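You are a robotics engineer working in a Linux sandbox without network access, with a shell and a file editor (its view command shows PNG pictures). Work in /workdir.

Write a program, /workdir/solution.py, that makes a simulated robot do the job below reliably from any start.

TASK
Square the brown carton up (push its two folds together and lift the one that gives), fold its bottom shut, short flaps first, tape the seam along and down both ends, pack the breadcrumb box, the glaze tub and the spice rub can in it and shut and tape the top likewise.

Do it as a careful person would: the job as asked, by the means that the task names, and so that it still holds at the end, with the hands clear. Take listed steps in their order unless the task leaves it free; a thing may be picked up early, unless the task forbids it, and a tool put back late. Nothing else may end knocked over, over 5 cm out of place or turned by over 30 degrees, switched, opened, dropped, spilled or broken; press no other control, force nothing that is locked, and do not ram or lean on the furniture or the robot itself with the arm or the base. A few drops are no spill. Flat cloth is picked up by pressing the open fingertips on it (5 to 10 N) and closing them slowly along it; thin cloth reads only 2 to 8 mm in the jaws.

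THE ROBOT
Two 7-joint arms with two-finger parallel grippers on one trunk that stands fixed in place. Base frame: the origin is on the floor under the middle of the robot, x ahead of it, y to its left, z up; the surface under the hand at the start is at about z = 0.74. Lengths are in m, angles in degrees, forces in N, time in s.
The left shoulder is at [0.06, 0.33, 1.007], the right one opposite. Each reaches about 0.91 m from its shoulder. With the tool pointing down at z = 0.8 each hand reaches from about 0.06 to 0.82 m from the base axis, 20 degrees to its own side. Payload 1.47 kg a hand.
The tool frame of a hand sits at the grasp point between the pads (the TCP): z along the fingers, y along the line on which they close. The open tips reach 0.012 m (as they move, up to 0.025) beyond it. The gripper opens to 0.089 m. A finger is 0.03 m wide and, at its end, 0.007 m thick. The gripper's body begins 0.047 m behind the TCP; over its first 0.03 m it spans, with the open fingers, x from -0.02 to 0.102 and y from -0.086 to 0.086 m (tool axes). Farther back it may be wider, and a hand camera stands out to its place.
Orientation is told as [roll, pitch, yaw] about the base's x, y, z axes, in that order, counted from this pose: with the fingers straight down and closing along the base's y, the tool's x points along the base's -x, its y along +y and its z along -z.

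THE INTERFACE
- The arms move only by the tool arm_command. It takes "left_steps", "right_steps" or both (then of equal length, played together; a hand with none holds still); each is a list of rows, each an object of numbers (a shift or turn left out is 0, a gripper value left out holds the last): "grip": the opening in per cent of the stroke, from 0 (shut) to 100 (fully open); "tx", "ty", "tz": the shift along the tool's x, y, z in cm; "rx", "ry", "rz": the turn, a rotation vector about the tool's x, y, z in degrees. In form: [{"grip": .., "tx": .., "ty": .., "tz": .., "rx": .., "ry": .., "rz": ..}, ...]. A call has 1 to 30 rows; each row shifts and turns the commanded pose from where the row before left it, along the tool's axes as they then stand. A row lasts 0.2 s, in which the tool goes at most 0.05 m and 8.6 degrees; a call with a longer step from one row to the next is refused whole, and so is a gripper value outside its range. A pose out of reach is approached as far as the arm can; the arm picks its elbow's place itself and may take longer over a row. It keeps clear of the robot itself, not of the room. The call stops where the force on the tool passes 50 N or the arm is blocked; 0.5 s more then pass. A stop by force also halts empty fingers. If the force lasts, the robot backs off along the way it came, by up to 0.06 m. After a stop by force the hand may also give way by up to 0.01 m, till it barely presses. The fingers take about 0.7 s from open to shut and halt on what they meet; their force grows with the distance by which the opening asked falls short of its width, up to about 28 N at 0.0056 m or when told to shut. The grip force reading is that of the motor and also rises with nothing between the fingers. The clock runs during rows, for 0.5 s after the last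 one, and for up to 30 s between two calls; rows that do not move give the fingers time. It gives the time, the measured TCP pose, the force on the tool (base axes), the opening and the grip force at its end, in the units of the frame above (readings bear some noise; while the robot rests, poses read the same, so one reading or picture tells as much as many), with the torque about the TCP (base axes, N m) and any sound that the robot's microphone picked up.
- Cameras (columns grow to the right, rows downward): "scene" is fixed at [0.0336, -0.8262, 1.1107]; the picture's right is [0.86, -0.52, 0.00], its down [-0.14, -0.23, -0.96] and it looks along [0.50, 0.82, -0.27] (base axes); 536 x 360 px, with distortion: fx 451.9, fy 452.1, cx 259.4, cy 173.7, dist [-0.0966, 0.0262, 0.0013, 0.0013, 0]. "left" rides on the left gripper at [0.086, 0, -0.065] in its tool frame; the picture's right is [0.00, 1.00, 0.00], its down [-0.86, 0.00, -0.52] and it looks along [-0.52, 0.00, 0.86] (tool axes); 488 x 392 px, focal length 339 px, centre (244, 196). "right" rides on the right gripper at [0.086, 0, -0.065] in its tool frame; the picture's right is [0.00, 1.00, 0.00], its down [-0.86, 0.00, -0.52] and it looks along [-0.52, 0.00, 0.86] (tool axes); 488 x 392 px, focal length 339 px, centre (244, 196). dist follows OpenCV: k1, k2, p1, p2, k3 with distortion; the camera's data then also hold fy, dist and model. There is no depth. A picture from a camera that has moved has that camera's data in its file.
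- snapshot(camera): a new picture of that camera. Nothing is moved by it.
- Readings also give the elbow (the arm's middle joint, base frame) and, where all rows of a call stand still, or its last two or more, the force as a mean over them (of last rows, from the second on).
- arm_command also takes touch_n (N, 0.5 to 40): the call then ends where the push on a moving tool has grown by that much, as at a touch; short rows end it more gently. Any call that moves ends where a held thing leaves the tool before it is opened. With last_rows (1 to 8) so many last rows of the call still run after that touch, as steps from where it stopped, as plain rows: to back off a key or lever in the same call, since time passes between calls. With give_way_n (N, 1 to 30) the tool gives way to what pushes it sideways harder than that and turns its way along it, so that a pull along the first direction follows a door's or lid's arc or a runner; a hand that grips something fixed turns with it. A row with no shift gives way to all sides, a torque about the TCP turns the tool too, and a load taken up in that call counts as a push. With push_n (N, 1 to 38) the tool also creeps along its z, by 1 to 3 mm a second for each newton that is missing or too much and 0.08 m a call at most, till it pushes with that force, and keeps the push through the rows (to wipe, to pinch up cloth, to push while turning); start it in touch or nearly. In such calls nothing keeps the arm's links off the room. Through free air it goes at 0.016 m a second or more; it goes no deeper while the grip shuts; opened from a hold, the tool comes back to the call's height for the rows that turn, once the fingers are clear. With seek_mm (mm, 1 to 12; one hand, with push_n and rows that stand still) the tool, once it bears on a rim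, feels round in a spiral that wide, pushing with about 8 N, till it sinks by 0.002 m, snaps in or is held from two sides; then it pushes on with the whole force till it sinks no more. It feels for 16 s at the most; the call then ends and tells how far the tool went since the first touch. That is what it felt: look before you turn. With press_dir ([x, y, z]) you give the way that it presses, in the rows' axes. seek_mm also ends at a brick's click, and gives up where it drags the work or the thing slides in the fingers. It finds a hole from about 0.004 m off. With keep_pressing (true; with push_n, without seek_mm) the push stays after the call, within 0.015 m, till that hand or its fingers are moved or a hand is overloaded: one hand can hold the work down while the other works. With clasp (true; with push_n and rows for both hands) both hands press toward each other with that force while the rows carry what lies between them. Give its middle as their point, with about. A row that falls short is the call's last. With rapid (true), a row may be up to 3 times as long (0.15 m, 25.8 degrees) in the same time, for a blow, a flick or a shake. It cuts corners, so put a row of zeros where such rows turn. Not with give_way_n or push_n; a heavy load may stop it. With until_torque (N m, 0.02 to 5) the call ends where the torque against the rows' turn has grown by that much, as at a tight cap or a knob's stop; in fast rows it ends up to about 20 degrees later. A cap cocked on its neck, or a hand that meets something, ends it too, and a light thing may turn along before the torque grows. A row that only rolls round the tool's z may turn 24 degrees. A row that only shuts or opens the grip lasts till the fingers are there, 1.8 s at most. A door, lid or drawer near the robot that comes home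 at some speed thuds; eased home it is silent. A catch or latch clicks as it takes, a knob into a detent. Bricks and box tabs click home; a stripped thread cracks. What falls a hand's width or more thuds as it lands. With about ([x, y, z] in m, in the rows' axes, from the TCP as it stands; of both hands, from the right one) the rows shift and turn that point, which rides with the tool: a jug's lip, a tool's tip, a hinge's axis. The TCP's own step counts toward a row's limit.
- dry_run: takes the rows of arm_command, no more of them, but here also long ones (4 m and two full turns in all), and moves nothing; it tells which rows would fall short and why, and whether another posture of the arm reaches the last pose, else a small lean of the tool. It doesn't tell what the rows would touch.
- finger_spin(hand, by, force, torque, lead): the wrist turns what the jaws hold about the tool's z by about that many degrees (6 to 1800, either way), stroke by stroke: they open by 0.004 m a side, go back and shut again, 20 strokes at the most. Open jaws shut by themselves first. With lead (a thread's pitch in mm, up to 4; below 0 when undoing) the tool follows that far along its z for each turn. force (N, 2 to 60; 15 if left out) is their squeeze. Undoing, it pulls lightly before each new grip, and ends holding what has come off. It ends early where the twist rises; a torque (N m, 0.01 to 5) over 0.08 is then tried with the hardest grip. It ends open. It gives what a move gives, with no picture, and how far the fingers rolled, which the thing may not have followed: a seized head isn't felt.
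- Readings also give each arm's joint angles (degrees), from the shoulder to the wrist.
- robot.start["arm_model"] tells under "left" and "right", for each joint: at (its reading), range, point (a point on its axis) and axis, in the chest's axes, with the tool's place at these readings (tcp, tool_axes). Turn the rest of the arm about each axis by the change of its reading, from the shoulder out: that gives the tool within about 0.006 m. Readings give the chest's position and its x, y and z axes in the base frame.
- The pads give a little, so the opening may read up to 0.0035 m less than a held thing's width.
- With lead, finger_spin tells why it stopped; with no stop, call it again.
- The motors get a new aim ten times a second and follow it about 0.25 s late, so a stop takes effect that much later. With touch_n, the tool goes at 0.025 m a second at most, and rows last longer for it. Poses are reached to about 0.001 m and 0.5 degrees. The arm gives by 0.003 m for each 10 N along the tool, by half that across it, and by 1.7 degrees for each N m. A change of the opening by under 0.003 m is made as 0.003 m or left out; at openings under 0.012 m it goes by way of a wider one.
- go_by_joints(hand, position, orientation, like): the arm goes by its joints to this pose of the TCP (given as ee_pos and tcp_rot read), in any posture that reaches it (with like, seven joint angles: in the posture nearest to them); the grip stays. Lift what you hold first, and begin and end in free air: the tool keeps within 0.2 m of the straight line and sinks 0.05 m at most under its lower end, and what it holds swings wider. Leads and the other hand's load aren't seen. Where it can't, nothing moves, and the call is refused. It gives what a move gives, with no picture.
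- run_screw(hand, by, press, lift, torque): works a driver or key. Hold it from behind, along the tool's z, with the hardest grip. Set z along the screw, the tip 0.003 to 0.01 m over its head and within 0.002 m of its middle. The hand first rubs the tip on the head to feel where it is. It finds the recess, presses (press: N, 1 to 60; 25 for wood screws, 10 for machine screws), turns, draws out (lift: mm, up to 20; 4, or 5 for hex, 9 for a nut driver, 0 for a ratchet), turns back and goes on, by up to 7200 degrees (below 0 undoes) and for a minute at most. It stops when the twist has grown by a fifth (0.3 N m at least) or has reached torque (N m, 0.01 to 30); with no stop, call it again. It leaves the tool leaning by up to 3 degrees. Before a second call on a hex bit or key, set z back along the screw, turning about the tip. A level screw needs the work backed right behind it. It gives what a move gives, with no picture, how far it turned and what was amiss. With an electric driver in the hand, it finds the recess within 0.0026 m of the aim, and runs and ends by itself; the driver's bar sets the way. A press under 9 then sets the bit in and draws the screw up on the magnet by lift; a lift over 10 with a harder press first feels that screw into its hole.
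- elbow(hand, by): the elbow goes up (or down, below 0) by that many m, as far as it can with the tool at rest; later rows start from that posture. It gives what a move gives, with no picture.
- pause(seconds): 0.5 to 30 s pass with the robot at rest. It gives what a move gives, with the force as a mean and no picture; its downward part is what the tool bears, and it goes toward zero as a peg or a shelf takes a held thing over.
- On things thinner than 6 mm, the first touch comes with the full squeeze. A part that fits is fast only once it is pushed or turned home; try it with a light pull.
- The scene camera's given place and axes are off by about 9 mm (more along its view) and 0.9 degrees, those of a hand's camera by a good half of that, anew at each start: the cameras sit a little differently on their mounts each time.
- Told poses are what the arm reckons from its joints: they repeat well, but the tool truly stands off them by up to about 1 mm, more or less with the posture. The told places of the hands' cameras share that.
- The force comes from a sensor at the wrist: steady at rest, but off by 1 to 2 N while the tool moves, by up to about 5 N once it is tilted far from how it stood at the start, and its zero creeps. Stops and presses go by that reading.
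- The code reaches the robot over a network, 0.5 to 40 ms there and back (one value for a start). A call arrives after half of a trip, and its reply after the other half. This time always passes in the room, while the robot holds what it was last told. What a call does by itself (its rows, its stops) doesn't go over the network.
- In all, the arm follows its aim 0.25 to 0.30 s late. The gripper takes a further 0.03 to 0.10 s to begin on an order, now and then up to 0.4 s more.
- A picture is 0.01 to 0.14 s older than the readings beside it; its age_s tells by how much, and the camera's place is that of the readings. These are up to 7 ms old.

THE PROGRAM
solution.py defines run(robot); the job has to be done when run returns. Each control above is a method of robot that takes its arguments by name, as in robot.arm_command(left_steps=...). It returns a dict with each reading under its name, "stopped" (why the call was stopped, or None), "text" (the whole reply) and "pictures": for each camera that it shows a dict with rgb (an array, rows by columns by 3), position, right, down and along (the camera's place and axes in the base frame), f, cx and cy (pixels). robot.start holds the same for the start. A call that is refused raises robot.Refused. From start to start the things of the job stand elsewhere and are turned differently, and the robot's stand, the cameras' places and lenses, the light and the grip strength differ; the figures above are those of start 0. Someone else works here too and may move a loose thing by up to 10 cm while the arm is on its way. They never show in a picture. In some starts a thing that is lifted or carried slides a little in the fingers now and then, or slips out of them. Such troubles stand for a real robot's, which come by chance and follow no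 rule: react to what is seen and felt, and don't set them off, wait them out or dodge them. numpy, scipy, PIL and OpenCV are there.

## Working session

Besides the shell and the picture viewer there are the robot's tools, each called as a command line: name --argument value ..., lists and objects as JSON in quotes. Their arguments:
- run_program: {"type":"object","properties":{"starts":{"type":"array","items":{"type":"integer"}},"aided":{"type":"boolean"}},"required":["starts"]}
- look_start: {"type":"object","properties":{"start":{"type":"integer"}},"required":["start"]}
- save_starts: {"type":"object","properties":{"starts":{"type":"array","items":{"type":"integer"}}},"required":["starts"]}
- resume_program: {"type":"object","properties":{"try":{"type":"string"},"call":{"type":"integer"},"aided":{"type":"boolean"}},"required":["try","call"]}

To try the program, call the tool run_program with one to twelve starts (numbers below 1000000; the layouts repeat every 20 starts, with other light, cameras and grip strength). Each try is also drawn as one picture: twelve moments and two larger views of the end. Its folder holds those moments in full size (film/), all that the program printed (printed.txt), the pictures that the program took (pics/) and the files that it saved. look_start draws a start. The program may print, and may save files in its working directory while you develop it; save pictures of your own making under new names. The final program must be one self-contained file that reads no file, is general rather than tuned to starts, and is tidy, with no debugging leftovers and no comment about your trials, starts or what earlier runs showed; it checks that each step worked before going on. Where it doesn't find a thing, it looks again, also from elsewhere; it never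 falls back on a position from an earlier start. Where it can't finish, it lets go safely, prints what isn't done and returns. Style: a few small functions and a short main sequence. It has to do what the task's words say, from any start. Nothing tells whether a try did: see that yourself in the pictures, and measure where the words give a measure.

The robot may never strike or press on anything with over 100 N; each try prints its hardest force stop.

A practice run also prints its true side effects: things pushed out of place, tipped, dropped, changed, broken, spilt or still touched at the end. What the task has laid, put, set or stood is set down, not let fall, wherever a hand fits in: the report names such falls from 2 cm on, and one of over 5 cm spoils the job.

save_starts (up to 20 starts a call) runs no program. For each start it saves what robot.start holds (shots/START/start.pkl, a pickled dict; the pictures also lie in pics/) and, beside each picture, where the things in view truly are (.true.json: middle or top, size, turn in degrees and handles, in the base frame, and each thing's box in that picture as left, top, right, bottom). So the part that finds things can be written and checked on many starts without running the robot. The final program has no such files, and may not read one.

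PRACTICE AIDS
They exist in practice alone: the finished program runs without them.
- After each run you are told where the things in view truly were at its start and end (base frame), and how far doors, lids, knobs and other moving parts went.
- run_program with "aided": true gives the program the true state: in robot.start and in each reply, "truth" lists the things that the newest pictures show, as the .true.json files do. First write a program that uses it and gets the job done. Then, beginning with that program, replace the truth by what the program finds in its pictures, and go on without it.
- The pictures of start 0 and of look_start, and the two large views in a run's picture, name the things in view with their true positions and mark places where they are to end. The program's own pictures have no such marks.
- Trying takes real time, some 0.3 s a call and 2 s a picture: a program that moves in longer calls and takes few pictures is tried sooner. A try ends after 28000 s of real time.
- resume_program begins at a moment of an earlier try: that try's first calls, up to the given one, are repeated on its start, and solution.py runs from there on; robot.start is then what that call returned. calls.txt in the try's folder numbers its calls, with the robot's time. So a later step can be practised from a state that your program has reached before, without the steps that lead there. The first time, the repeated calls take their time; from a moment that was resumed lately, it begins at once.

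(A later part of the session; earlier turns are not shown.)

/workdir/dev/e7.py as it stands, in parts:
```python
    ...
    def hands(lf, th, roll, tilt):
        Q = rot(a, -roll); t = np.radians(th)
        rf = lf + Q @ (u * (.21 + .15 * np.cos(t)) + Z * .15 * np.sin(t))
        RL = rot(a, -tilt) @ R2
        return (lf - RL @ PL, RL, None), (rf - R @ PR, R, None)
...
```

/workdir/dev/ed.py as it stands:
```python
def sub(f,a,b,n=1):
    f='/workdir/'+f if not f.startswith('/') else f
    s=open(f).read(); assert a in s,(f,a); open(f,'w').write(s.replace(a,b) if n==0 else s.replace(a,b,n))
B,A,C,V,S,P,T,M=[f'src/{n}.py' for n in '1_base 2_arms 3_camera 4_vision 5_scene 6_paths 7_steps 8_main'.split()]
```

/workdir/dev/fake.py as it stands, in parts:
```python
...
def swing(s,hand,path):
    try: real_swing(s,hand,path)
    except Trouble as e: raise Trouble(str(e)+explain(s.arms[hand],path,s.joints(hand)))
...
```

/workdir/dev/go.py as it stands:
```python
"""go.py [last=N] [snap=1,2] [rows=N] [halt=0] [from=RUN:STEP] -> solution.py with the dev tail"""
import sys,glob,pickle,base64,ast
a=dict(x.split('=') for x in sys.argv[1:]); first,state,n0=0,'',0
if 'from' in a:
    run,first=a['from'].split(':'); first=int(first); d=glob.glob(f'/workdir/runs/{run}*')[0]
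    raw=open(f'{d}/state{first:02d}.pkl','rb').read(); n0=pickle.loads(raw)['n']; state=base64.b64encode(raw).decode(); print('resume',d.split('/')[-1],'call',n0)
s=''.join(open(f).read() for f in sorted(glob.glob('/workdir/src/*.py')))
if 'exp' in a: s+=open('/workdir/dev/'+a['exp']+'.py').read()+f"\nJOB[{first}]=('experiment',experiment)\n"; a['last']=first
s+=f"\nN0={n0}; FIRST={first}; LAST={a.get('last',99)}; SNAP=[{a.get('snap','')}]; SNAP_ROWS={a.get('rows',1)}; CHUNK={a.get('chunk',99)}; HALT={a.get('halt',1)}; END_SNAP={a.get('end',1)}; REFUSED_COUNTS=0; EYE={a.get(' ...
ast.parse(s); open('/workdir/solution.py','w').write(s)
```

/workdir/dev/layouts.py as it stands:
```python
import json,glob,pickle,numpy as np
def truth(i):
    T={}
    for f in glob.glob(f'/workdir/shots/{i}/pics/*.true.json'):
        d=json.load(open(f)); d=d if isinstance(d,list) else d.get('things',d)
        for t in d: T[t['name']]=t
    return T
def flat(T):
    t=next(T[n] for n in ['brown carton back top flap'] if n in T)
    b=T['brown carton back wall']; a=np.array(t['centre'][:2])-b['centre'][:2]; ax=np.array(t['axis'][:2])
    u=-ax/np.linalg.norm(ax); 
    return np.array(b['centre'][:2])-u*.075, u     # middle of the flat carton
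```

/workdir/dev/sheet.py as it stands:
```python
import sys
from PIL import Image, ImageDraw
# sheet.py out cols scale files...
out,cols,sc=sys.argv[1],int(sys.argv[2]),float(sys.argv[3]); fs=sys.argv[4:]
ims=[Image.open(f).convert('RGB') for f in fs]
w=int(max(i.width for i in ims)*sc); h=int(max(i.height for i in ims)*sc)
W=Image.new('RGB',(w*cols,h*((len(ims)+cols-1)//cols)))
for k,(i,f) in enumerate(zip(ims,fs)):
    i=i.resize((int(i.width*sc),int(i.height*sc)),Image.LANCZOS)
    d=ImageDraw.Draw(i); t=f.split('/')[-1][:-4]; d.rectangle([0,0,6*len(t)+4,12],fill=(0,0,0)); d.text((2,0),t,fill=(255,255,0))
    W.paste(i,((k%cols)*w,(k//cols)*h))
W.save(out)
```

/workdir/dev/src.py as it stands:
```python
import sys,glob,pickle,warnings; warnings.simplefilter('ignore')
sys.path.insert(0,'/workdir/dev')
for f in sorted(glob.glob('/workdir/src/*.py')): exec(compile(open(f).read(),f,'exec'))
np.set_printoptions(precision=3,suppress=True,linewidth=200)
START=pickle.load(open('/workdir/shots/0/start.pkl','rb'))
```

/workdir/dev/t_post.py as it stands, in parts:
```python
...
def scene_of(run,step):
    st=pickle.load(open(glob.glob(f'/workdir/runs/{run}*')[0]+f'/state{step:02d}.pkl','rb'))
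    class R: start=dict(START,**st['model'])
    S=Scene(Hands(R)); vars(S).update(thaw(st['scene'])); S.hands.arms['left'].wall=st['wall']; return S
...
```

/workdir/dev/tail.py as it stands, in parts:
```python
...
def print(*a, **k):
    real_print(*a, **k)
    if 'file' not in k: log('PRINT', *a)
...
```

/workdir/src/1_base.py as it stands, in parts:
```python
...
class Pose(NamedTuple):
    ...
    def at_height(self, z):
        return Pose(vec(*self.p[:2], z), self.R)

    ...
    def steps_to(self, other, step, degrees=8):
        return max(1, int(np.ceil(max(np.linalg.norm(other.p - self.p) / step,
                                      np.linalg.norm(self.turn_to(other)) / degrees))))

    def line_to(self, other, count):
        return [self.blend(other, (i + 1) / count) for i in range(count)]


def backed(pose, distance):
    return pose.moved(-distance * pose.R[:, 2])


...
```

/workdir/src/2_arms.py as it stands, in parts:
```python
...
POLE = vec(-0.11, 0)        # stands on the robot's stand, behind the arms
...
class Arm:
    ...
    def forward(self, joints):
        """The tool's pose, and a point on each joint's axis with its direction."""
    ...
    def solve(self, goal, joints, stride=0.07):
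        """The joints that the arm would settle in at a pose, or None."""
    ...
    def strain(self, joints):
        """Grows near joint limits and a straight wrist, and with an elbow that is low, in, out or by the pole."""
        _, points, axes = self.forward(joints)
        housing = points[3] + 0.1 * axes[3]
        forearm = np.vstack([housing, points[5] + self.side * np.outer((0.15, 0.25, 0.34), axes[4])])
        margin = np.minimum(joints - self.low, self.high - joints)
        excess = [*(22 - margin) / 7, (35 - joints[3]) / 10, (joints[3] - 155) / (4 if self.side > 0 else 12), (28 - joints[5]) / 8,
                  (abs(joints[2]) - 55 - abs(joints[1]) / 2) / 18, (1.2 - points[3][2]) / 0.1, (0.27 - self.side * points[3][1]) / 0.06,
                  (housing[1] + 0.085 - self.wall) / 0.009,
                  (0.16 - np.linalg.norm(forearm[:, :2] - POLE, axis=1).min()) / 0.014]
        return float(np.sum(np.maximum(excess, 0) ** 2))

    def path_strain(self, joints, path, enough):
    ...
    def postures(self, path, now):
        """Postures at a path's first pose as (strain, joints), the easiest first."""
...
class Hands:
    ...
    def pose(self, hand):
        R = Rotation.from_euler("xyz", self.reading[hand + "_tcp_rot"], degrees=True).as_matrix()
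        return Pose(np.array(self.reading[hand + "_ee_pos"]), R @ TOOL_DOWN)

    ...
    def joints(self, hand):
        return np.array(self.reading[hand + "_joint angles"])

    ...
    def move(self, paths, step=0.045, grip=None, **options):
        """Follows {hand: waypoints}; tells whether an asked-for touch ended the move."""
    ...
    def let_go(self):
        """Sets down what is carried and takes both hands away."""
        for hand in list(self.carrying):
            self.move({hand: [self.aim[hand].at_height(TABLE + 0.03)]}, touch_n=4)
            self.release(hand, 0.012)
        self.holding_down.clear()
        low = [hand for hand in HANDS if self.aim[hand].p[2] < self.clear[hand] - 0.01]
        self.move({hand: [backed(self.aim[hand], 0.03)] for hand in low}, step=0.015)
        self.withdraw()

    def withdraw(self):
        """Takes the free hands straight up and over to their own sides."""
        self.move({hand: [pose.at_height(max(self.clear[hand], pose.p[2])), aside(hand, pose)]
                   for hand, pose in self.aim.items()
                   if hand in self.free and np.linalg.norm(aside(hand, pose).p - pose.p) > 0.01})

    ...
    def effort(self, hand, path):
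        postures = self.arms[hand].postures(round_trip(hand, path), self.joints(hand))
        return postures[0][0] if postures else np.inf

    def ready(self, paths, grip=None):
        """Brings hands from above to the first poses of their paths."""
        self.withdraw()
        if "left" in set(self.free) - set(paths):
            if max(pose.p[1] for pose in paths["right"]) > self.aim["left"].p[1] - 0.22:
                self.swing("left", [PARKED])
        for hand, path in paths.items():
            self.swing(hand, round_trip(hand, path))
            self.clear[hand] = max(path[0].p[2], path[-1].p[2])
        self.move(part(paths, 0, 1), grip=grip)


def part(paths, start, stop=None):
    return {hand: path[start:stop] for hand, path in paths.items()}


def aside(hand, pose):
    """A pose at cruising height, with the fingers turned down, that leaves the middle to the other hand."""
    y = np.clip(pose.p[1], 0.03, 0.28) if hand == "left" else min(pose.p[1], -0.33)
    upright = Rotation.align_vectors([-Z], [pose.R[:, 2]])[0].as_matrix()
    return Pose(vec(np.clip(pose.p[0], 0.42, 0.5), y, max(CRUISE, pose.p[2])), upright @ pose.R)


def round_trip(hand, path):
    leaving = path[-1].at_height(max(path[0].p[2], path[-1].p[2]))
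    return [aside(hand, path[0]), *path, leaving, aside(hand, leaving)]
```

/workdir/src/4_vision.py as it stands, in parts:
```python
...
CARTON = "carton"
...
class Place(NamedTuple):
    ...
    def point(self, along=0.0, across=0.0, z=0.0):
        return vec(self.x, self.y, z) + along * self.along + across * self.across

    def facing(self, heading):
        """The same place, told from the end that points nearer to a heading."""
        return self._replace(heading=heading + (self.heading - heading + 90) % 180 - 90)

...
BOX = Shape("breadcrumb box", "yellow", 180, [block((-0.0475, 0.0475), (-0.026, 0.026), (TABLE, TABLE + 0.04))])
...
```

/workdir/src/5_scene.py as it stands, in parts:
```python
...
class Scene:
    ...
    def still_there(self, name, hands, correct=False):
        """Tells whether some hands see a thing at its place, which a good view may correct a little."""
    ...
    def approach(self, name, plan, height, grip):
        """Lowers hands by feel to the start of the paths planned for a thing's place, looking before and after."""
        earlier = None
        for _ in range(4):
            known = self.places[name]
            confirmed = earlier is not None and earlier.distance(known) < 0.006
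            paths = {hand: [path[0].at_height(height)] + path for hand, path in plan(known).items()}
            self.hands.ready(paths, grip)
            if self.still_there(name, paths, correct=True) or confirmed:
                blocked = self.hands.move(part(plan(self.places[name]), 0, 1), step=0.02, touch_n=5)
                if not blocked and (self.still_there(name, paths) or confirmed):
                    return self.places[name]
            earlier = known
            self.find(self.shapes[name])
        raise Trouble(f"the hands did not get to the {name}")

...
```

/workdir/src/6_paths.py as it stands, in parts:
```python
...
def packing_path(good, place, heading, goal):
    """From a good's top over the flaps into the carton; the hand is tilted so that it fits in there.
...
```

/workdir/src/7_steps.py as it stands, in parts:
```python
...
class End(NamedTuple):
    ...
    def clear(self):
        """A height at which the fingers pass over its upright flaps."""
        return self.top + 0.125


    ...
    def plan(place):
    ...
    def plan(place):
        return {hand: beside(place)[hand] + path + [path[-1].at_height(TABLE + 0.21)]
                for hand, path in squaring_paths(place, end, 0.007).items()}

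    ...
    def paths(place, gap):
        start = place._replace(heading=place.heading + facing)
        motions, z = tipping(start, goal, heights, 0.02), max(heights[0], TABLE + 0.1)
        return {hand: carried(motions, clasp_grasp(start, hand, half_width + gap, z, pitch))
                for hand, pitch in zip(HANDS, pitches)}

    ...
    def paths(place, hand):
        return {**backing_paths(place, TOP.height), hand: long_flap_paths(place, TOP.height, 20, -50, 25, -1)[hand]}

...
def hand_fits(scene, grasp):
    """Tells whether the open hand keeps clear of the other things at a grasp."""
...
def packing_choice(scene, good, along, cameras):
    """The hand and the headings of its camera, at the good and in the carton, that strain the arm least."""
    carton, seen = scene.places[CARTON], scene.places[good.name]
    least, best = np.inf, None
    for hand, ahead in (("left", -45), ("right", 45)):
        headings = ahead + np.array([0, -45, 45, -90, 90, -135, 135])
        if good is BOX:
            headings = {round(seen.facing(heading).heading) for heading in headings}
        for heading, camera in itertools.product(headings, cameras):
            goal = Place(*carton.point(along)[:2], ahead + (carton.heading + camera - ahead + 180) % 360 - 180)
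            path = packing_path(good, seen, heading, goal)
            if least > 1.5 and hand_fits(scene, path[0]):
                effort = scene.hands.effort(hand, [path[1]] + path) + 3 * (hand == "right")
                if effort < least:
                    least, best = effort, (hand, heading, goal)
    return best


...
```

View /workdir/tmp/a.png

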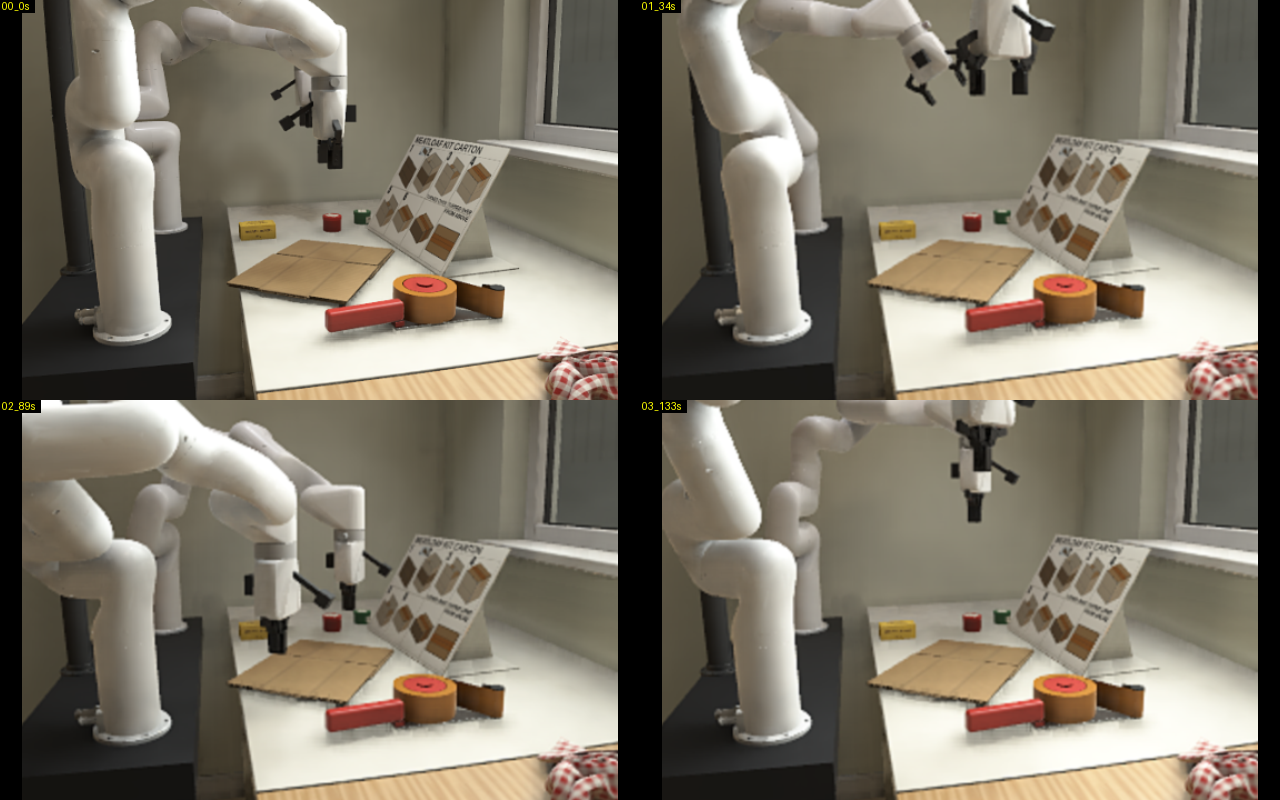

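```bash
cd /workdir && cat dev/t_post.py | head -30; cat > tmp/g2.py <<'EOF'
exec(open('dev/t_post.py').read().split("if __name__")[0])
EOF
grep -h "put_in>ready" runs/060_start30/log.txt | cut -c1-260 | head -8; cat dev/fake.py | head -80
```

```text
exec(open('/workdir/dev/src.py').read())
def thaw(v):
    if isinstance(v, tuple) and v and isinstance(v[0], str) and v[0] == 'Leaflet': return Leaflet(*v[1])
    if isinstance(v, np.ndarray) and v.shape == (2,): return Leaflet(v, .2)
    if isinstance(v, tuple) and v and isinstance(v[0], str) and v[0] == 'Shape': return {s.name: s for s in (GUN, *GOODS)}.get(v[1][0]) or Shape(*v[1])
    return Place(*v[1]) if isinstance(v, tuple) and v and isinstance(v[0], str) and v[0] == 'Place' else {k: thaw(x) for k, x in v.items()} if isinstance(v, dict) else v
def scene_of(run,step):
    st=pickle.load(open(glob.glob(f'/workdir/runs/{run}*')[0]+f'/state{step:02d}.pkl','rb'))
    class R: start=dict(START,**st['model'])
    S=Scene(Hands(R)); vars(S).update(thaw(st['scene'])); S.hands.arms['left'].wall=st['wall']; return S
if __name__=='__main__':
    S=scene_of('062_start35',1); A=S.hands.arms['left']; end=S.squaring_spot(); print(end)
    place=Place(.538,-.065,-89.122); p=squaring_paths(place,end,.007)['left']; path=[pinch_poses(place,0,0,.007)['left']]+p+[p[-1].at_height(TABLE+.21)]
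    path=round_trip('left',[path[0].at_height(TABLE+.12)]+path)
    for st,q in A.postures(path,vec(-5,-3,46,91,-17,79,104)):
        o=f'{st:.1f} {q.round()}'
        for step,deg in ((.05,12),(.02,8),(.005,2)):
            e=q; w=(0,q); last=path[0]
            for P in path[1:]:
                for W in last.line_to(P,last.steps_to(P,step,deg)):
                    e=A.solve(W,e); w=max(w,(A.strain(e),e),key=lambda x:x[0])
                last=P
            o+=f' | {w[0]:.0f} {w[1].round()}'
        print(o)
"""kinematic stand-in for the robot: checks code and postures over the 20 layouts"""
import warnings; warnings.simplefilter('ignore')
import sys,pickle,glob,time,traceback
sys.path.insert(0,'/workdir/dev')
from layouts import truth,flat
for f in sorted(glob.glob('/workdir/src/*.py')): exec(compile(open(f).read(),f,'exec'))
import os; VERB=os.environ.get('V'); LIM=float(os.environ.get('LIM',4)); STEPS=eval(os.environ.get('STEPS','range(99)'))
GUNS={0:(.45,-.43,10),2:(.40,-.46,10),4:(.53,-.40,10),6:(.54,-.44,10),8:(.42,-.42,20),10:(.42,-.4,10),11:(.47,-.42,36),16:(.47,-.40,10),17:(.623,-.383,5),18:(.5,-.45,20),19:(.55,-.36,10)}
class Fake:
    class Refused(Exception): pass
    def __init__(s,i):
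        s.start=pickle.load(open(f'/workdir/shots/{i}/start.pkl','rb')); s.A={h:Arm(s.start,h) for h in HANDS}
        s.q={h:np.array(s.start[h+'_joint angles']) for h in HANDS}; s.P={h:s.A[h].forward(s.q[h])[0] for h in HANDS}; s.t=0; s.near=s.handle=1; s.gun=0; s.why={}; s.worst={h:0 for h in HANDS}; s.g=dict(left=.089,right=.089)
        s.start=dict(s.start,**s.reply())
    def reply(s):
        r=dict(t=s.t,stopped=None,text='heard: rip, rip, rip, rip, rip')
        for h in HANDS:
            r[h+'_ee_pos']=s.P[h].p; r[h+'_tcp_rot']=Rotation.from_matrix(s.P[h].R@TOOL_DOWN).as_euler('xyz',degrees=True)
            r[h+'_joint angles']=s.q[h]; r[h+'_wrist_force']=s.P[h].p*0+np.random.randn(3)*30; r[h+'_grip_width']=s.g[h]
        return r
    def arm_command(s,**k):
        for i in range(30):
            for h,r in [(h,k[h+'_steps'][i]) for h in HANDS if i<len(k.get(h+'_steps',[]))]:
                d=vec(r['tx'],r['ty'],r['tz'])/100; w=vec(r['rx'],r['ry'],r['rz']); assert np.linalg.norm(d)<=.05 and np.linalg.norm(w)<=8.6
                P=s.P[h]; s.P[h]=Pose(P.p+P.R@d,P.R@Rotation.from_rotvec(w,degrees=True).as_matrix())
                q=s.A[h].solve(s.P[h],s.q[h],.03)
                if q is None: raise Trouble(f'{h} out of reach at {s.P[h].p.round(3)} q={s.q[h].round()}')
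                s.q[h]=q; s.see(h,'rows')
        s.t+=.5+.2*max(len(k.get(h+'_steps',[])) for h in HANDS); return s.reply()
    def pause(s,seconds): s.t+=seconds; return s.reply()
    def see(s,h,how):
        A=s.A[h]; q=s.q[h]; w=A.strain(q)
        def body(h):
            P,pts,ax=s.A[h].forward(s.q[h]); wr=P.p-.25*P.R[:,2]
            return np.vstack([P.p-np.outer(np.linspace(.07,.25,6),P.R[:,2]),np.linspace(pts[5],pts[3],8)])
        d=np.linalg.norm(body('left')[:,None]-body('right'),axis=2).min()
        if d<s.near: s.near=d; s.nearwhy=(np.unravel_index(np.linalg.norm(body('left')[:,None]-body('right'),axis=2).argmin(),(14,14)),s.P['left'].p.round(2),s.P['right'].p.round(2),s.q['left'].round(),s.q['right'].round())
        if h=='right' and any(f.name=='run_gun' for f in traceback.extract_stack()) or s.gun:
            P,pts,ax=s.A['right'].forward(s.q['right']); e=P.p-.118*P.R[:,0]-pts[2]; s.handle=min(s.handle,np.linalg.norm(e-ax[2]*(e@ax[2])))
        P,pts,ax=A.forward(q); L=s.leaf
        balls=[(P.p,.02),(P.p-.06*P.R[:,2],.05),(P.p+P.R@vec(.086,.025,-.075),.025),(P.p+P.R@vec(.086,-.025,-.075),.025),(P.p-.14*P.R[:,2],.05),(P.p-.21*P.R[:,2],.045),(P.p-.28*P.R[:,2],.045),(pts[5],.055),(pts[5]+.05*ax[5],.05),(pts[5]-.05*ax[5],.05),(pts[5]*.7+pts[3]*.3,.05)]
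        for n,(c,r) in enumerate(balls):
            u=(c-L.point())@L.along; v=(c-L.point())@L.across+.0965-.02; z=c[2]-TABLE; t=np.clip((v*.5+z*.866),0,.305)
            d=np.linalg.norm([max(0,abs(u)-.21),v-t*.5,z-t*.866])-r
            if d<s.lf[0]: s.lf=(d,h[0]+str(n)+(f'{c.round(2)}' if VERB else ''))
        if w>s.worst[h]:
            _,pts,ax=A.forward(q); s.worst[h]=w
            fn=[f.name+':'+str(f.lineno) for f in traceback.extract_stack() if 'src/' in f.filename]
            s.why[h]=f"{how} {'>'.join(fn[:4])} p={s.P[h].p.round(2)} q={q.round().astype(int)} elbow y={pts[3][1]:.2f} z={pts[3][2]:.2f} out={(pts[3]+.1*ax[3])[1]:.3f}"
    def go_by_joints(s,hand,position,orientation,like):
        s.t+=1+np.abs(s.q[hand]-like).max()/60; s.q[hand]=np.array(like); s.P[hand]=s.A[hand].forward(s.q[hand])[0]; s.see(hand,'joints'); return s.reply()
def setup(i):
    T=truth(i); R=Fake(i); S=Scene(Hands(R)); c,u=flat(T)
    tp=lambda n:Place(*T[n]['centre'][:2],T[n]['yaw'])
    P={'carton':Place(*c,np.degrees(np.arctan2(u[1],u[0]))),'tape gun':tp('red tape gun') if 'red tape gun' in T else Place(*GUNS[i]),**{g.name:tp(g.name) for g in GOODS}}
    L=tp('carton leaflet') if 'carton leaflet' in T else {11:Place(.738,-.011,-86),13:Place(.812,-.056,-78),15:Place(.824,-.035,-106),17:Place(.799,-.048,-91),18:Place(.734,-.148,-90)}[i]
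    R.leaf=L; R.lf=(1,''); f=L.point(0,-.0965); a=L.along[0]/L.along[1]
    def survey(s): [s.hands.swing(h, [Pose(vec(0.47, y, 1.13), frame(-Z, -Y))]) for h,y in (('right',-.28),('left',.18))]; a_=s.hands.arms['left']; a_.wall=R.A['left'].wall=max(a_.wall,{2:.496,4:.6,10:.59,19:.6,17:.61,7:.55,8:.55,1:.55}.get(i,0)); s.views_from(OUTLOOKS); s.places=P; s.leaflet=Leaflet(vec(a,f[0]-a*f[1]),L.y+.22)
    JOB[0]=('survey',survey); return R,S
Scene.view=lambda s,h:None
Scene.identify=lambda s,v,shapes:s.shapes.__setitem__(shapes[0].name,shapes[0]) or True
gun_sag=lambda *a:4
colour_map=lambda *a:0
seam_line=lambda v,place,top:(place,1)
best_fit=lambda v,shapes,starts:(1,shapes[0],starts[0])
refine=lambda v,sh,p:p
tints=lambda v:(1,1,1)
class V0:
    def sample(s,l,g): return np.ones(99)
Scene.view=lambda s,h:V0()
Hands.take=lambda s,h,*a:s.carrying.__setitem__(h,0)
Hands.press=lambda s,h,d,*a,**k:s.shift(h,d*.01)
def pinch(hands,poses_at,gaps,way,n): hands.move(poses_at(0),step=.005); return 0
real_postures=Arm.postures
NAMES='J1 J2 J3 J4 J5 J6 J7 straight J4hi wrist swivel low in wall pole'.split()
def terms(A,joints):
    _, points, axes = A.forward(joints); housing = points[3] + 0.1 * axes[3]
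    return f"q={joints.round().astype(int)} p={A.forward(joints)[0].p.round(2)} out={housing[1]:.3f}/{A.wall:.2f} ey={points[3][1]:.2f} ez={points[3][2]:.2f}"
def explain(A,path,now):
    global MOST_STRAIN
```

```bash
cd /workdir && cat > tmp/e.py <<'EOF'
exec(open('dev/ed.py').read())
sub(A,'''        """Grows near joint limits and a straight wrist, and with an elbow that is low, in, out or by the pole."""
        _, points, axes = self.forward(joints)
        housing = points[3] + 0.1 * axes[3]
        forearm = np.vstack([housing, points[5] + self.side * np.outer((0.15, 0.25, 0.34), axes[4])])
        margin = np.minimum(joints - self.low, self.high - joints)
        excess = [*(22 - margin) / 7, (35 - joints[3]) / 10, (joints[3] - 155) / (4 if self.side > 0 else 12), (28 - joints[5]) / 8,
                  (abs(joints[2]) - 55 - abs(joints[1]) / 2) / 18, (1.2 - points[3][2]) / 0.1, (0.27 - self.side * points[3][1]) / 0.06,
                  (housing[1] + 0.085 - self.wall) / 0.009,
                  (0.16 - np.linalg.norm(forearm[:, :2] - POLE, axis=1).min()) / 0.014]
        return float(np.sum(np.maximum(excess, 0) ** 2))
''','''        """Grows near joint limits, in awkward postures and near the wall, the pole or the other shoulder."""
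        _, points, axes = self.forward(joints)
        elbow, housing = points[3], points[3] + 0.1 * axes[3]
        forearm = np.vstack([housing, points[5] + self.side * np.outer((0.15, 0.25, 0.34), axes[4])])
        excess = [*(22 - np.minimum(joints - self.low, self.high - joints)) / 7,
                  (abs(joints[2]) - 55 - abs(joints[1]) / 2) / 18,
                  (35 - joints[3]) / 10, (joints[3] - 155) / (4 if self.side > 0 else 12),
                  (28 - joints[5]) / 8,
                  (1.2 - elbow[2]) / 0.1, (0.27 - self.side * elbow[1]) / 0.06,
                  (housing[1] + 0.085 - self.wall) / 0.009,
                  (0.16 - np.linalg.norm(forearm[:, :2] - POLE, axis=1).min()) / 0.014,
                  (0.225 - np.linalg.norm(points[5:, :2] - points[0, :2] * (1, -1), axis=1).min()) / 0.008]
        return float(np.sum(np.maximum(excess, 0) ** 2))
''')
sub(S,'''                blocked = self.hands.move(part(plan(self.places[name]), 0, 1), step=0.02, touch_n=5)
                if not blocked and (self.still_there(name, paths) or confirmed):
''','''                starts = part(plan(self.places[name]), 0, 1)
                self.hands.move(starts, step=0.02, touch_n=5)
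                short = max(np.linalg.norm(self.hands.aim[hand].p - start.p) for hand, (start,) in starts.items())
                if short < 0.004 and (self.still_there(name, paths) or confirmed):
''')
EOF
python3 tmp/e.py; cat > tmp/g2.py <<'EOF'
exec(open('dev/t_post.py').read().split("if __name__")[0])
S=scene_of('064_start50',11); H=S.hands
H.reading=dict(H.reading); H.reading['left_joint angles']=[20,-15,10,115,0,80,0]; H.reading['right_joint angles']=[5,-23,-4,121,-2,82,-10]
carton=S.places[CARTON]; seen=S.places[BOX.name]; print(carton,seen,H.arms['left'].wall)
for hand, ahead in (("left", -45), ("right", 45)):
    for heading,camera in itertools.product({round(seen.facing(h).heading) for h in ahead+np.array([0, -45, 45, -90, 90, -135, 135])},(90,-90)):
        goal = Place(*carton.point(0)[:2], ahead + (carton.heading + camera - ahead + 180) % 360 - 180)
        path = packing_path(BOX, seen, heading, goal)
        ps=H.arms[hand].postures(round_trip(hand,[path[1]]+path),H.joints(hand))
        print(hand,heading,round(goal.heading),hand_fits(S,path[0]),[(round(s,1),q.round()) for s,q in ps[:1]])
EOF
python3 tmp/g2.py
```

```text
Place(x=np.float64(0.33772745531587933), y=np.float64(-0.11393978808079644), heading=np.float64(-88.2151505240756)) Place(x=np.float64(0.26277292809499875), y=np.float64(0.25094890342544235), heading=np.float64(11.328166732548677)) 0.5920000000000001
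left 11 2 True []
left 11 -178 True []
left -169 2 True [(np.float64(11.7), array([  34.,  -23.,  -18.,  119.,   -7.,   82., -150.]))]
left -169 -178 True [(np.float64(11.7), array([  34.,  -23.,  -18.,  119.,   -7.,   82., -150.]))]
right 11 2 True [(np.float64(30.0), array([-11., -23.,   9., 121.,   4.,  82., -15.]))]
right 11 182 True [(np.float64(30.0), array([-11., -23.,   9., 121.,   4.,  82., -15.]))]
right -169 2 True []
right -169 182 True []
right 191 2 True [(np.float64(9.9), array([  58.,  -35.,  -42.,  120.,  -23.,   88., -169.]))]
right 191 182 True [(np.float64(9.9), array([  58.,  -35.,  -42.,  120.,  -23.,   88., -169.]))]
```

```bash
cd /workdir && cat >> tmp/g2.py <<'EOF'
        if ps:
            A_=H.arms[hand]; q=ps[0][1]; P=round_trip(hand,[path[1]]+path); last=P[0]; w=(0,q)
            for N in P[1:]:
                for W in last.line_to(N,last.steps_to(N,.02,6)):
                    q=A_.solve(W,q); w=max(w,(A_.strain(q),q),key=lambda x:x[0])
                last=N
            p,pts,ax=A_.forward(w[1]); print('     worst',round(w[0],1),w[1].round(),p.p,'elbow',pts[3],'wrist',pts[5],pts[6])
print(H.arms['left'].low,H.arms['left'].high)
EOF
python3 tmp/g2.py; grep -h "==== 11" -A8 runs/060_start30/log.txt runs/059_start30/log.txt runs/05*_start10/log.txt 2>/dev/null| cut -c1-260 | head -20
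```

```text
Place(x=np.float64(0.33772745531587933), y=np.float64(-0.11393978808079644), heading=np.float64(-88.2151505240756)) Place(x=np.float64(0.26277292809499875), y=np.float64(0.25094890342544235), heading=np.float64(11.328166732548677)) 0.5920000000000001
left 11 2 True []
left 11 -178 True []
left -169 2 True [(np.float64(11.7), array([  34.,  -23.,  -18.,  119.,   -7.,   82., -150.]))]
     worst 11.3 [  36.  -19.  -23.  168.   -2.   42. -153.] [0.268 0.252 0.787] elbow [0.033 0.375 1.3  ] wrist [0.255 0.285 1.043] [0.303 0.259 0.933]
left -169 -178 True [(np.float64(11.7), array([  34.,  -23.,  -18.,  119.,   -7.,   82., -150.]))]
     worst 11.3 [  36.  -19.  -23.  168.   -2.   42. -153.] [0.268 0.252 0.787] elbow [0.033 0.375 1.3  ] wrist [0.255 0.285 1.043] [0.303 0.259 0.933]
right 11 2 True [(np.float64(30.0), array([-11., -23.,   9., 121.,   4.,  82., -15.]))]
     worst 30.0 [ 38.  48.  47.  96. -58.  56.  98.] [0.258 0.25  0.787] elbow [ 0.228 -0.152  1.176] wrist [0.224 0.167 1.03 ] [0.222 0.243 0.933]
right 11 182 True [(np.float64(30.0), array([-11., -23.,   9., 121.,   4.,  82., -15.]))]
     worst 30.0 [ 38.  48.  47.  96. -58.  56.  98.] [0.258 0.25  0.787] elbow [ 0.228 -0.152  1.176] wrist [0.224 0.167 1.03 ] [0.222 0.243 0.933]
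right -169 2 True []
right -169 182 True []
right 191 2 True [(np.float64(9.9), array([  58.,  -35.,  -42.,  120.,  -23.,   88., -169.]))]
     worst 9.5 [  78.   48.  -16.   77.   26.   67. -138.] [0.268 0.252 0.787] elbow [ 0.128 -0.087  1.165] wrist [0.282 0.203 1.04 ] [0.303 0.259 0.933]
right 191 182 True [(np.float64(9.9), array([  58.,  -35.,  -42.,  120.,  -23.,   88., -169.]))]
     worst 9.5 [  78.   48.  -16.   77.   26.   67. -138.] [0.268 0.252 0.787] elbow [ 0.128 -0.087  1.165] wrist [0.282 0.203 1.04 ] [0.303 0.259 0.933]
[-175. -116. -175.   -3. -175.  -95. -175.] [175. 118. 175. 181. 175. 178. 175.]
```

```bash
cd /workdir && cat > tmp/e.py <<'EOF'
exec(open('dev/ed.py').read())
sub(A,'''    leaving = path[-1].at_height(max(path[0].p[2], path[-1].p[2]))
    return [aside(hand, path[0]), *path, leaving, aside(hand, leaving)]
''','''    """A path with the ways to it and from it, at the height of its higher end."""
    entering, leaving = (pose.at_height(max(path[0].p[2], path[-1].p[2])) for pose in (path[0], path[-1]))
    return [aside(hand, entering), entering, *path, leaving, aside(hand, leaving)]
''')
sub(A,'''        for hand, path in paths.items():
            self.swing(hand, round_trip(hand, path))
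            self.clear[hand] = max(path[0].p[2], path[-1].p[2])
        self.move(part(paths, 0, 1), grip=grip)
''','''        trips = {hand: round_trip(hand, path) for hand, path in paths.items()}
        for hand, trip in trips.items():
            self.swing(hand, trip)
            self.clear[hand] = trip[1].p[2]
        self.move(part(trips, 1, 3), grip=grip)
''')
sub(A,'''        self.move({hand: [backed(self.aim[hand], 0.03)] for hand in low}, step=0.015)
        self.withdraw()
''','''        try:
            self.move({hand: [backed(self.aim[hand], 0.03)] for hand in low}, step=0.015)
            self.withdraw()
        except Trouble:     # the way up is barred
            self.move({hand: [aside(hand, pose)] for hand, pose in self.aim.items()}, touch_n=10)
''')
sub(T,"scene.hands.effort(hand, [path[1]] + path)","scene.hands.effort(hand, path)")
EOF
python3 tmp/e.py; python3 dev/go.py halt=0 shows=0 end=0 from=064_start50:11 last=13
```

```text
resume 064_start50 call 273
```

resume_program --try "064_start50" --call 273 --aided true

```text
start 50: the program ran to its end; ended at 638 s after 67 calls; force stops 0; side effects: none; picture: runs/065_start50/film.png
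truly, at the start (base frame, m): breadcrumb box middle [0.265, 0.249, 0.76], turned -168.0 degrees; brown carton inside top [0.349, -0.008, 0.818], turned -94.0 degrees; glaze tub middle [0.411, 0.372, 0.761], turned 154.0 degrees; spice rub can middle [0.547, 0.333, 0.758], turned -40.0 degrees; brown carton front top flap middle [0.483, -0.016, 0.742], turned to 0.0 degrees (shut 90.0, open 0.0); brown carton back top flap middle [0.473, -0.166, 0.751], turned to 0.0 degrees (shut 90.0, open 0.0); brown carton left top flap middle [0.481, 0.014, 0.748], turned to 0.0 degrees (shut 90.0, open 0.0); brown carton back wall middle [0.384, -0.16, 0.751], turned to 178.0 degrees (shut 90.0, open 0.0); brown carton left wall middle [0.396, 0.019, 0.748], turned to 2.0 degrees (shut 90.0, open 0.0); carton leaflet middle [0.684, -0.048, 0.873], turned -90.0 degrees; brown carton right wall middle [0.382, -0.19, 0.744], turned to 2.0 degrees (shut 90.0, open 0.0); brown carton front bottom flap middle [0.305, -0.005, 0.742], turned to 0.0 degrees (shut 90.0, open 0.0); brown carton left bottom flap middle [0.311, 0.025, 0.748], turned to 0.0 degrees (shut 90.0, open 0.0); brown carton back bottom flap middle [0.295, -0.154, 0.751], turned to 0.0 degrees (shut 90.0, open 0.0); brown carton right bottom flap middle [0.297, -0.185, 0.744], turned to -0.0 degrees (shut 90.0, open 0.0); red tape gun middle [0.409, -0.384, 0.769], turned 10.0 degrees
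truly, at the end (base frame, m): brown carton middle [0.41, -0.111, 0.793], turned -90.0 degrees; breadcrumb box middle [0.329, -0.114, 0.764], turned 1.0 degrees; brown carton inside top [0.334, -0.11, 0.748], turned -90.0 degrees; glaze tub middle [0.33, -0.178, 0.769], turned -67.0 degrees; spice rub can middle [0.332, -0.049, 0.765], turned -85.0 degrees; brown carton left top flap middle [0.334, -0.006, 0.878], turned to 0.0 degrees (shut 90.0, open 0.0); brown carton front top flap middle [0.425, -0.111, 0.879], turned to -22.6 degrees (shut 90.0, open 0.0); brown carton right top flap middle [0.333, -0.22, 0.878], turned to -0.0 degrees (shut 90.0, open 0.0); brown carton back top flap middle [0.24, -0.116, 0.878], turned to -25.1 degrees (shut 90.0, open 0.0); brown carton left wall middle [0.334, -0.006, 0.793], turned to 87.6 degrees (shut 90.0, open 0.0); brown carton left bottom flap middle [0.335, -0.044, 0.746], turned to 89.8 degrees (shut 90.0, open 0.0); brown carton back wall middle [0.257, -0.116, 0.792], turned to 92.4 degrees (shut 90.0, open 0.0); carton leaflet middle [0.684, -0.048, 0.873], turned -90.0 degrees; brown carton front bottom flap middle [0.372, -0.11, 0.742], turned to 90.1 degrees (shut 90.0, open 0.0); brown carton right wall middle [0.333, -0.22, 0.793], turned to 87.6 degrees (shut 90.0, open 0.0); red tape gun middle [0.409, -0.383, 0.769], turned 11.0 degrees
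truly, parts that move: brown carton front top flap turns from 90 (shut) to 0 (open) degrees: 0 at the start, -45.6 to 1.8 on the way, -22.6 at the end; brown carton back top flap turns from 90 (shut) to 0 (open) degrees: 0 at the start, -50.2 to 3.8 on the way, -25.1 at the end; brown carton left top flap turns from 90 (shut) to 0 (open) degrees: 0 at the start, 0 to 0 on the way, 0 at the end; brown carton back wall turns from 90 (shut) to 0 (open) degrees: 178 at the start, 45 to 178 on the way, 92.4 at the end; brown carton left wall turns from 90 (shut) to 0 (open) degrees: 2 at the start, 2 to 135.1 on the way, 87.6 at the end; brown carton right wall turns from 90 (shut) to 0 (open) degrees: 2 at the start, 2 to 135 on the way, 87.6 at the end; brown carton front bottom flap turns from 90 (shut) to 0 (open) degrees: 0 at the start, 0 to 90.3 on the way, 90.1 at the end; brown carton left bottom flap turns from 90 (shut) to 0 (open) degrees: 0 at the start, 0 to 136.2 on the way, 89.8 at the end
```

```bash
cd /workdir && cat runs/065_start50/log.txt | cut -c1-330 | grep -v "snap\|withdraw\|FIT" | head -16; grep -h DEVIATES runs/06[45]*/log.txt | grep -v "meet the other" | sed 's/|L.*DEVIATES/DEV/' | cut -c1-260; grep -h "OTHER" runs/06[45]*/log.txt | cut -c1-260 | head
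```

```text
==== 11 pack the breadcrumb box (after call 273)
275 490.0 pack>put_in>ready>swing>go_by_joints hand=left |L [0.42 0.253 1.08 ] F[-0.1 0.1 -0.1] w0.0 q[35 -23 -18 120  -7  82 -150] |R [0.419 -0.33  1.178] F[0.4 -0.2 0.1] w0.0
276 492.0 pack>put_in>ready left=7 |L [0.267 0.252 0.871] F[-0.7 -0.2 0.3] w75.1 |R [0.419 -0.33  1.178] F[-0.1 0.2 -0.5] w0.0
278 496.0 pack>put_in left=5 touch_n=5 |L [0.268 0.251 0.787] F[-0.6 0.1 -0.1] w75.1 STRAIN11 q[38 -19 -26 167  -2  42 -151] |R [0.419 -0.33  1.178] F[-0.1 -0.1 -0.6] w0.0
280 497.7 pack>put_in>take>shift left=1 |L [0.268 0.251 0.788] F[-0.5 0.  0. ] w51.2 STRAIN11 q[38 -19 -26 168  -2  42 -151] |R [0.419 -0.33  1.178] F[0.1 -0.4 -0.5] w0.0 GRIP20.9
281 504.3 pack>put_in left=30 |L [0.323 -0.061 0.989] F[0.  0.3 -1.5] w51.2 |R [0.419 -0.33  1.178] F[0.2 -0.1 -0.1] w0.0
282 505.7 pack>put_in left=4 |L [0.333 -0.114 0.988] F[0.2 -0.1 -0.7] w51.2 |R [0.419 -0.33  1.178] F[0.3 0. -0.2] w0.0
283 514.5 pack>put_in left=26 touch_n=3.5 |L [0.333 -0.115 0.792] F[0.5 0.4 -0.2] w51.2 |R [0.419 -0.33  1.178] F[0.1 -0.4 -0.3] w0.0 STOP stopped in row 26 (left hand): the force on the tool changed by as much as was asked; the commanded pose now lies on the row's line, as far along as the tool got
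284 515.7 pack>put_in>release>shift left=1 |L [0.333 -0.115 0.792] F[0.1 0.5 -0.4] w55.6 |R [0.419 -0.33  1.178] F[0.2 -0.1 0.1] w0.0
285 516.9 pack>put_in>shift left=3 |L [0.333 -0.115 0.812] F[0.4 0.5 -0.4] w55.6 |R [0.419 -0.33  1.178] F[0.2 -0.2 -0.4] w0.0
286 518.8 pack>put_in left=6 |L [0.332 -0.114 0.988] F[0.3 0.3 -0.3] w39.6 |R [0.419 -0.33  1.178] F[0.3 -0.3 -0.2] w0.0
288 523.1 pack>find>views_from>swing>go_by_joints hand=left |L [0.288 0.018 1.177] F[0.7 0.4 -0.5] w39.6 q[-1 -34 46 106  5 87 105] |R [0.419 -0.33  1.178] F[0.2 -0.3 -0.1] w0.0
291 527.4 pack>find>views_from>swing>go_by_joints hand=right |L [0.421 0.03 1.177] F[-0.1 0.6 -0.4] w39.6 |R [0.288 -0.246 1.177] F[0.9 -0.1 0. ] w0.0 q[12 -56 11 129 -4 88 81]
294 535.7 pack>seen_inside>views_from>swing>go_by_joints hand=left |L [0.328 -0.034 1.116] F[-0.9 0.3 0.2] w39.6 q[73 -31 -22 133 10 44 -34] |R [0.42 -0.33  1.178] F[0.4 -0.2 -0.2] w0.0
   INSIDE#6 321 321 0 0
==== 12 pack the glaze tub (after call 296)
234 403.3 lay_over>tumble left=7 right=7 touch_n=5 DEV from[-8 -73 55 164 96 48 88] emu[-16 -69 86 167 135 45 69] real[-11 -39 72 162 142 26 39] |R [0.436 -0.19  0.868] F[0.5 1.1 -1.3] w48.8
422 759.0 fold_long_flaps>ready left=6 right=6 DEV from[33 -2  7 101  0 82 117] emu[43 -16 -3 144 47 26 78] real[35 -15  4 143 51 28 75] |R [0.437 -0.114 0.97 ] F[0.2 0.2 0.2] w88.8
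204 347.9 tape>run_gun right=6 DEV from[-32 -40  5 165 57 131 -5] emu[-32 -38  4 167 53 129 -9] real[-18 -39 -10 168 52 122 -3] ROLLER 133 -13 e45
232 398.2 lay_over>tumble left=7 right=7 touch_n=5 DEV from[13 -55 44 165 85 24 91] emu[-10 -47 77 165 139 29 50] real[-7 -38 70 163 144 23 37] |R [0.425 -0.189 0.868] F[-0.7 0.5 1.1] w48.7
187 319.1 tape>run_gun right=6 DEV from[-33 -42  5 166 57 132 -3] emu[-33 -41  4 168 53 130 -8] real[-15 -42 -13 170 52 121  0] ROLLER 135 -13 e45
216 369.2 lay_over>tumble left=7 right=7 touch_n=5 DEV from[12 -59 45 167 84 26 93] emu[-8 -51 77 167 138 30 54] real[-4 -37 68 164 145 21 35] |R [0.42 -0.183 0.867] F[-0.4 0.8 1.2] w48.8
280 500.1 pack>let_go right=2 DEV from[44 35 38 96 -41 56 88] emu[44 32 39 96 -39 58 87] real[38 35 48 95 -45 62 90]
134 238.2 tape>hold_seam>ready>swing>go_by_joints hand=left |L [0.42 0.03 1.081] F[0.4 -0.1 -0.1] w0.0 OTHER[-17  -3  55 101  3  81 -124] q[-7  -3  45 100  2  82 -123] |R [0.42 -0.331 1.176] F[-0.2 -0.1 0. ] w0.0
230 393.5 open_upward>carry>ready>swing>go_by_joints hand=left |L [0.5 0.28 1.25] F[0.5 -0.1 -0.2] w49.2 OTHER[40  7 -39 62  5 113 -87] q[30  6 -28 62  3 113 -86] |R [0.42 -0.329 1.177] F[-0.2 -0.4 0. ] w48.8
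249 436.1 spread_long_flaps>ready>swing>go_by_joints hand=left |L [0.42 0.03 1.08] F[0.6 -0.1 -0.3] w49.2 OTHER[19  -2  20 101  1  81 -141] q[31  -2  9 101  0  81 -141] |R [0.419 -0.33  1.177] F[-0.2 -0.5 0.2] w36.9
418 787.3 tape>hold_seam>ready>swing>go_by_joints hand=left |L [0.42 0.03 1.08] F[-0.3 -0.7 -0.3] w0.0 OTHER[-16  -4  54 101  3  81 -119] q[-6  -3  45 100  2  82 -118] |R [0.418 -0.329 1.177] F[-0.2 -0.6 0.4] w0.0
67 119.2 square>find>views_from>swing>go_by_joints hand=left |L [0.394 -0.04  1.178] F[0.4 0.8 -0.5] w0.0 OTHER[7  0 51 87 -22 87 120] q[65  0 -7 87 -22 87 121] |R [0.444 -0.33  1.08 ] F[0.3 -0.4 0.2] w0.0
88 147.3 stand_up>tumble>ready>swing>go_by_joints hand=left |L [0.444 0.03 1.08 ] F[0.2 -0.1 -0.3] w49.1 OTHER[-13  3 52 96 -2 82 112] q[-2  2 41 96 -2 82 112] |R [0.421 -0.33  1.177] F[0.5 -0.5 -0.4] w48.8
147 243.7 fold_long_flaps>ready>swing>go_by_joints hand=left |L [0.425 0.03 1.08 ] F[-0.1 0.2 -0.6] w0.0 OTHER[10 -1 29 100  1 81 112] q[-10 -2 49 100  1 82 111] |R [0.42 -0.329 1.177] F[0.3 -0.7 -0.1] w36.8
445 792.8 fold_long_flaps>ready>swing>go_by_joints hand=left |L [0.419 0.03 1.08 ] F[-0.1 0.7 0.5] w0.0 OTHER[43 -2 -3 101  0 81 117] q[32 -2  8 101  0 81 117] |R [0.42 -0.331 1.176] F[0.6 0.3 0. ] w36.8
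154 267.7 tape>hold_seam>ready>swing>go_by_joints hand=left |L [0.419 0.03 1.08 ] F[0. 0. 0.7] w0.0 OTHER[-17  -3  55 101  3  81 -122] q[-5  -3  44 100  2  82 -122] |R [0.421 -0.329 1.177] F[0.1 0.1 -0.9] w0.0
366 672.9 raise_long_flaps>ready>swing>go_by_joints hand=left |L [0.42 0.031 1.08 ] F[-0.5 0.4 0. ] w40.0 OTHER[19  -2  20 101  1  81 -141] q[ 4  -2  35 100  1  82 -142] |R [0.42 -0.33  1.177] F[0. -0.1 -0.6] w0.0
```

```bash
cd /workdir && grep -h "====\|FIT#.*carton" runs/064_start44/log.txt | sed 's/FIT#[0-9]* \([^ ]*\) .*TRUE/\1/; s/mid=\[[^]]*\]//; s/(after.*//' | awk '/====/{print;next}{o=$1; for(i=2;i<=NF;i++) if($i ~ /W=/) o=o" "$i; print "   "o}' | uniq | head -70; python3 - <<'EOF'
from PIL import Image
import glob
print(sorted(glob.glob('/workdir/runs/064_start44/pics/*.png'))[:14])
EOF
```

```text
==== 0 look over the table 
   survey>identify bW=178 lW=2 rW=2
==== 1 square the carton 
   square>still_there bW=178 lW=2 rW=2
   square>find>identify bW=178 lW=2
   square>still_there bW=178 lW=2 rW=2
   square>find>identify bW=88 lW=92 rW=92
==== 2 stand it bottom up 
   stand_up>tumble>still_there bW=88 lW=92 rW=92
   stand_up>tumble>find>identify bW=90 lW=90 rW=90
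==== 3 fold the bottom's short flaps 
   fold_short_flaps>still_there bW=90 lW=90 rW=90
   fold_short_flaps>find>identify bW=90 lW=90 rW=90
==== 4 turn the bottom's seam to the tape gun 
   turn_seam>swivel>carry>still_there bW=90 lW=90 rW=90
   turn_seam>swivel>carry>find>identify bW=93 lW=87 rW=87
==== 5 fold the bottom's long flaps 
   fold_long_flaps>still_there bW=93 lW=87 rW=87
   fold_long_flaps>still_there bW=93 lW=87
   fold_long_flaps>find>identify bW=93 lW=87 rW=87
==== 6 tape the bottom 
   tape>hold_seam>still_there bW=93 lW=87 rW=87
   tape>find>identify bW=92 lW=88 rW=88
==== 7 put the tape gun back 
==== 8 lay the carton over 
   lay_over>tumble>still_there bW=92 lW=88 rW=88
   lay_over>tumble>find>identify bW=92 lW=88 rW=88
   lay_over>tumble>still_there bW=92 lW=88 rW=88
   lay_over>tumble>still_there bW=92 lW=88
   lay_over>tumble>find>identify bW=92 rW=88
==== 9 stand it top up 
   open_upward>carry>still_there bW=92 lW=88 rW=88
   open_upward>carry>find>identify bW=92 lW=88 rW=88
==== 10 spread the top's long flaps 
   spread_long_flaps>still_there bW=92 lW=88 rW=88
   spread_long_flaps>still_there bW=92 lW=88
   spread_long_flaps>find>identify bW=92 lW=88 rW=88
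==== 11 pack the breadcrumb box 
   pack>find>identify bW=92 lW=88 rW=88
==== 12 pack the glaze tub 
   pack>find>identify bW=92 lW=88 rW=88
==== 13 pack the spice rub can 
   pack>find>identify bW=92 lW=88 rW=88
==== 14 raise the top's long flaps 
   raise_long_flaps>still_there bW=92 lW=88 rW=88
==== 15 fold the top's short flaps 
   fold_short_flaps>still_there bW=92 lW=88 rW=88
   fold_short_flaps>find>identify bW=92 lW=88 rW=88
==== 16 turn the top's seam to the tape gun 
   turn_seam>swivel>carry>still_there bW=92 lW=88 rW=88
   turn_seam>swivel>carry>find>identify bW=92 lW=88 rW=88
==== 17 fold the top's long flaps 
   fold_long_flaps>still_there bW=92 lW=88 rW=88
   fold_long_flaps>still_there bW=92 lW=88
   fold_long_flaps>find>identify bW=92 lW=88 rW=88
==== 18 tape the top 
   tape>hold_seam>still_there bW=92 lW=88 rW=88
   tape>find>identify bW=92 lW=88 rW=88
==== 19 put the tape gun back 
['/workdir/runs/064_start44/pics/000_left.png', '/workdir/runs/064_start44/pics/000_right.png', '/workdir/runs/064_start44/pics/000_scene.png', '/workdir/runs/064_start44/pics/004_left.png', '/workdir/runs/064_start44/pics/008_left.png', '/workdir/runs/064_start44/pics/010_left.png', '/workdir/runs/064_start44/pics/013_left.png', '/workdir/runs/064_start44/pics/016_right.png', '/workdir/runs/064_start44/pics/020_right.png', '/workdir/runs/064_start44/pics/022_right.png', '/workdir/runs/064_start44/pics/029_left.png', '/workdir/runs/064_start44/pics/030_right.png', '/workdir/runs/064_start44/pics/033_left.png', '/workdir/runs/064_start44/pics/037_right.png']
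```

```bash
cd /workdir && python3 dev/sheet.py tmp/a.png 2 1.5 runs/064_start51/pics/008_left.png runs/064_start51/pics/013_left.png; ls runs/064_start51/pics | head -12
```

```text
000_left.json
000_left.png
000_right.json
000_right.png
000_scene.json
000_scene.png
005_left.json
005_left.png
009_left.json
009_left.png
011_left.json
011_left.pngTraceback (most recent call last):
  File "/workdir/dev/sheet.py", line 5, in <module>
    ims=[Image.open(f).convert('RGB') for f in fs]
         ~~~~~~~~~~^^^
    fp = builtins.open(filename, "rb")
FileNotFoundError: [Errno 2] No such file or directory: 'runs/064_start51/pics/008_left.png'
```

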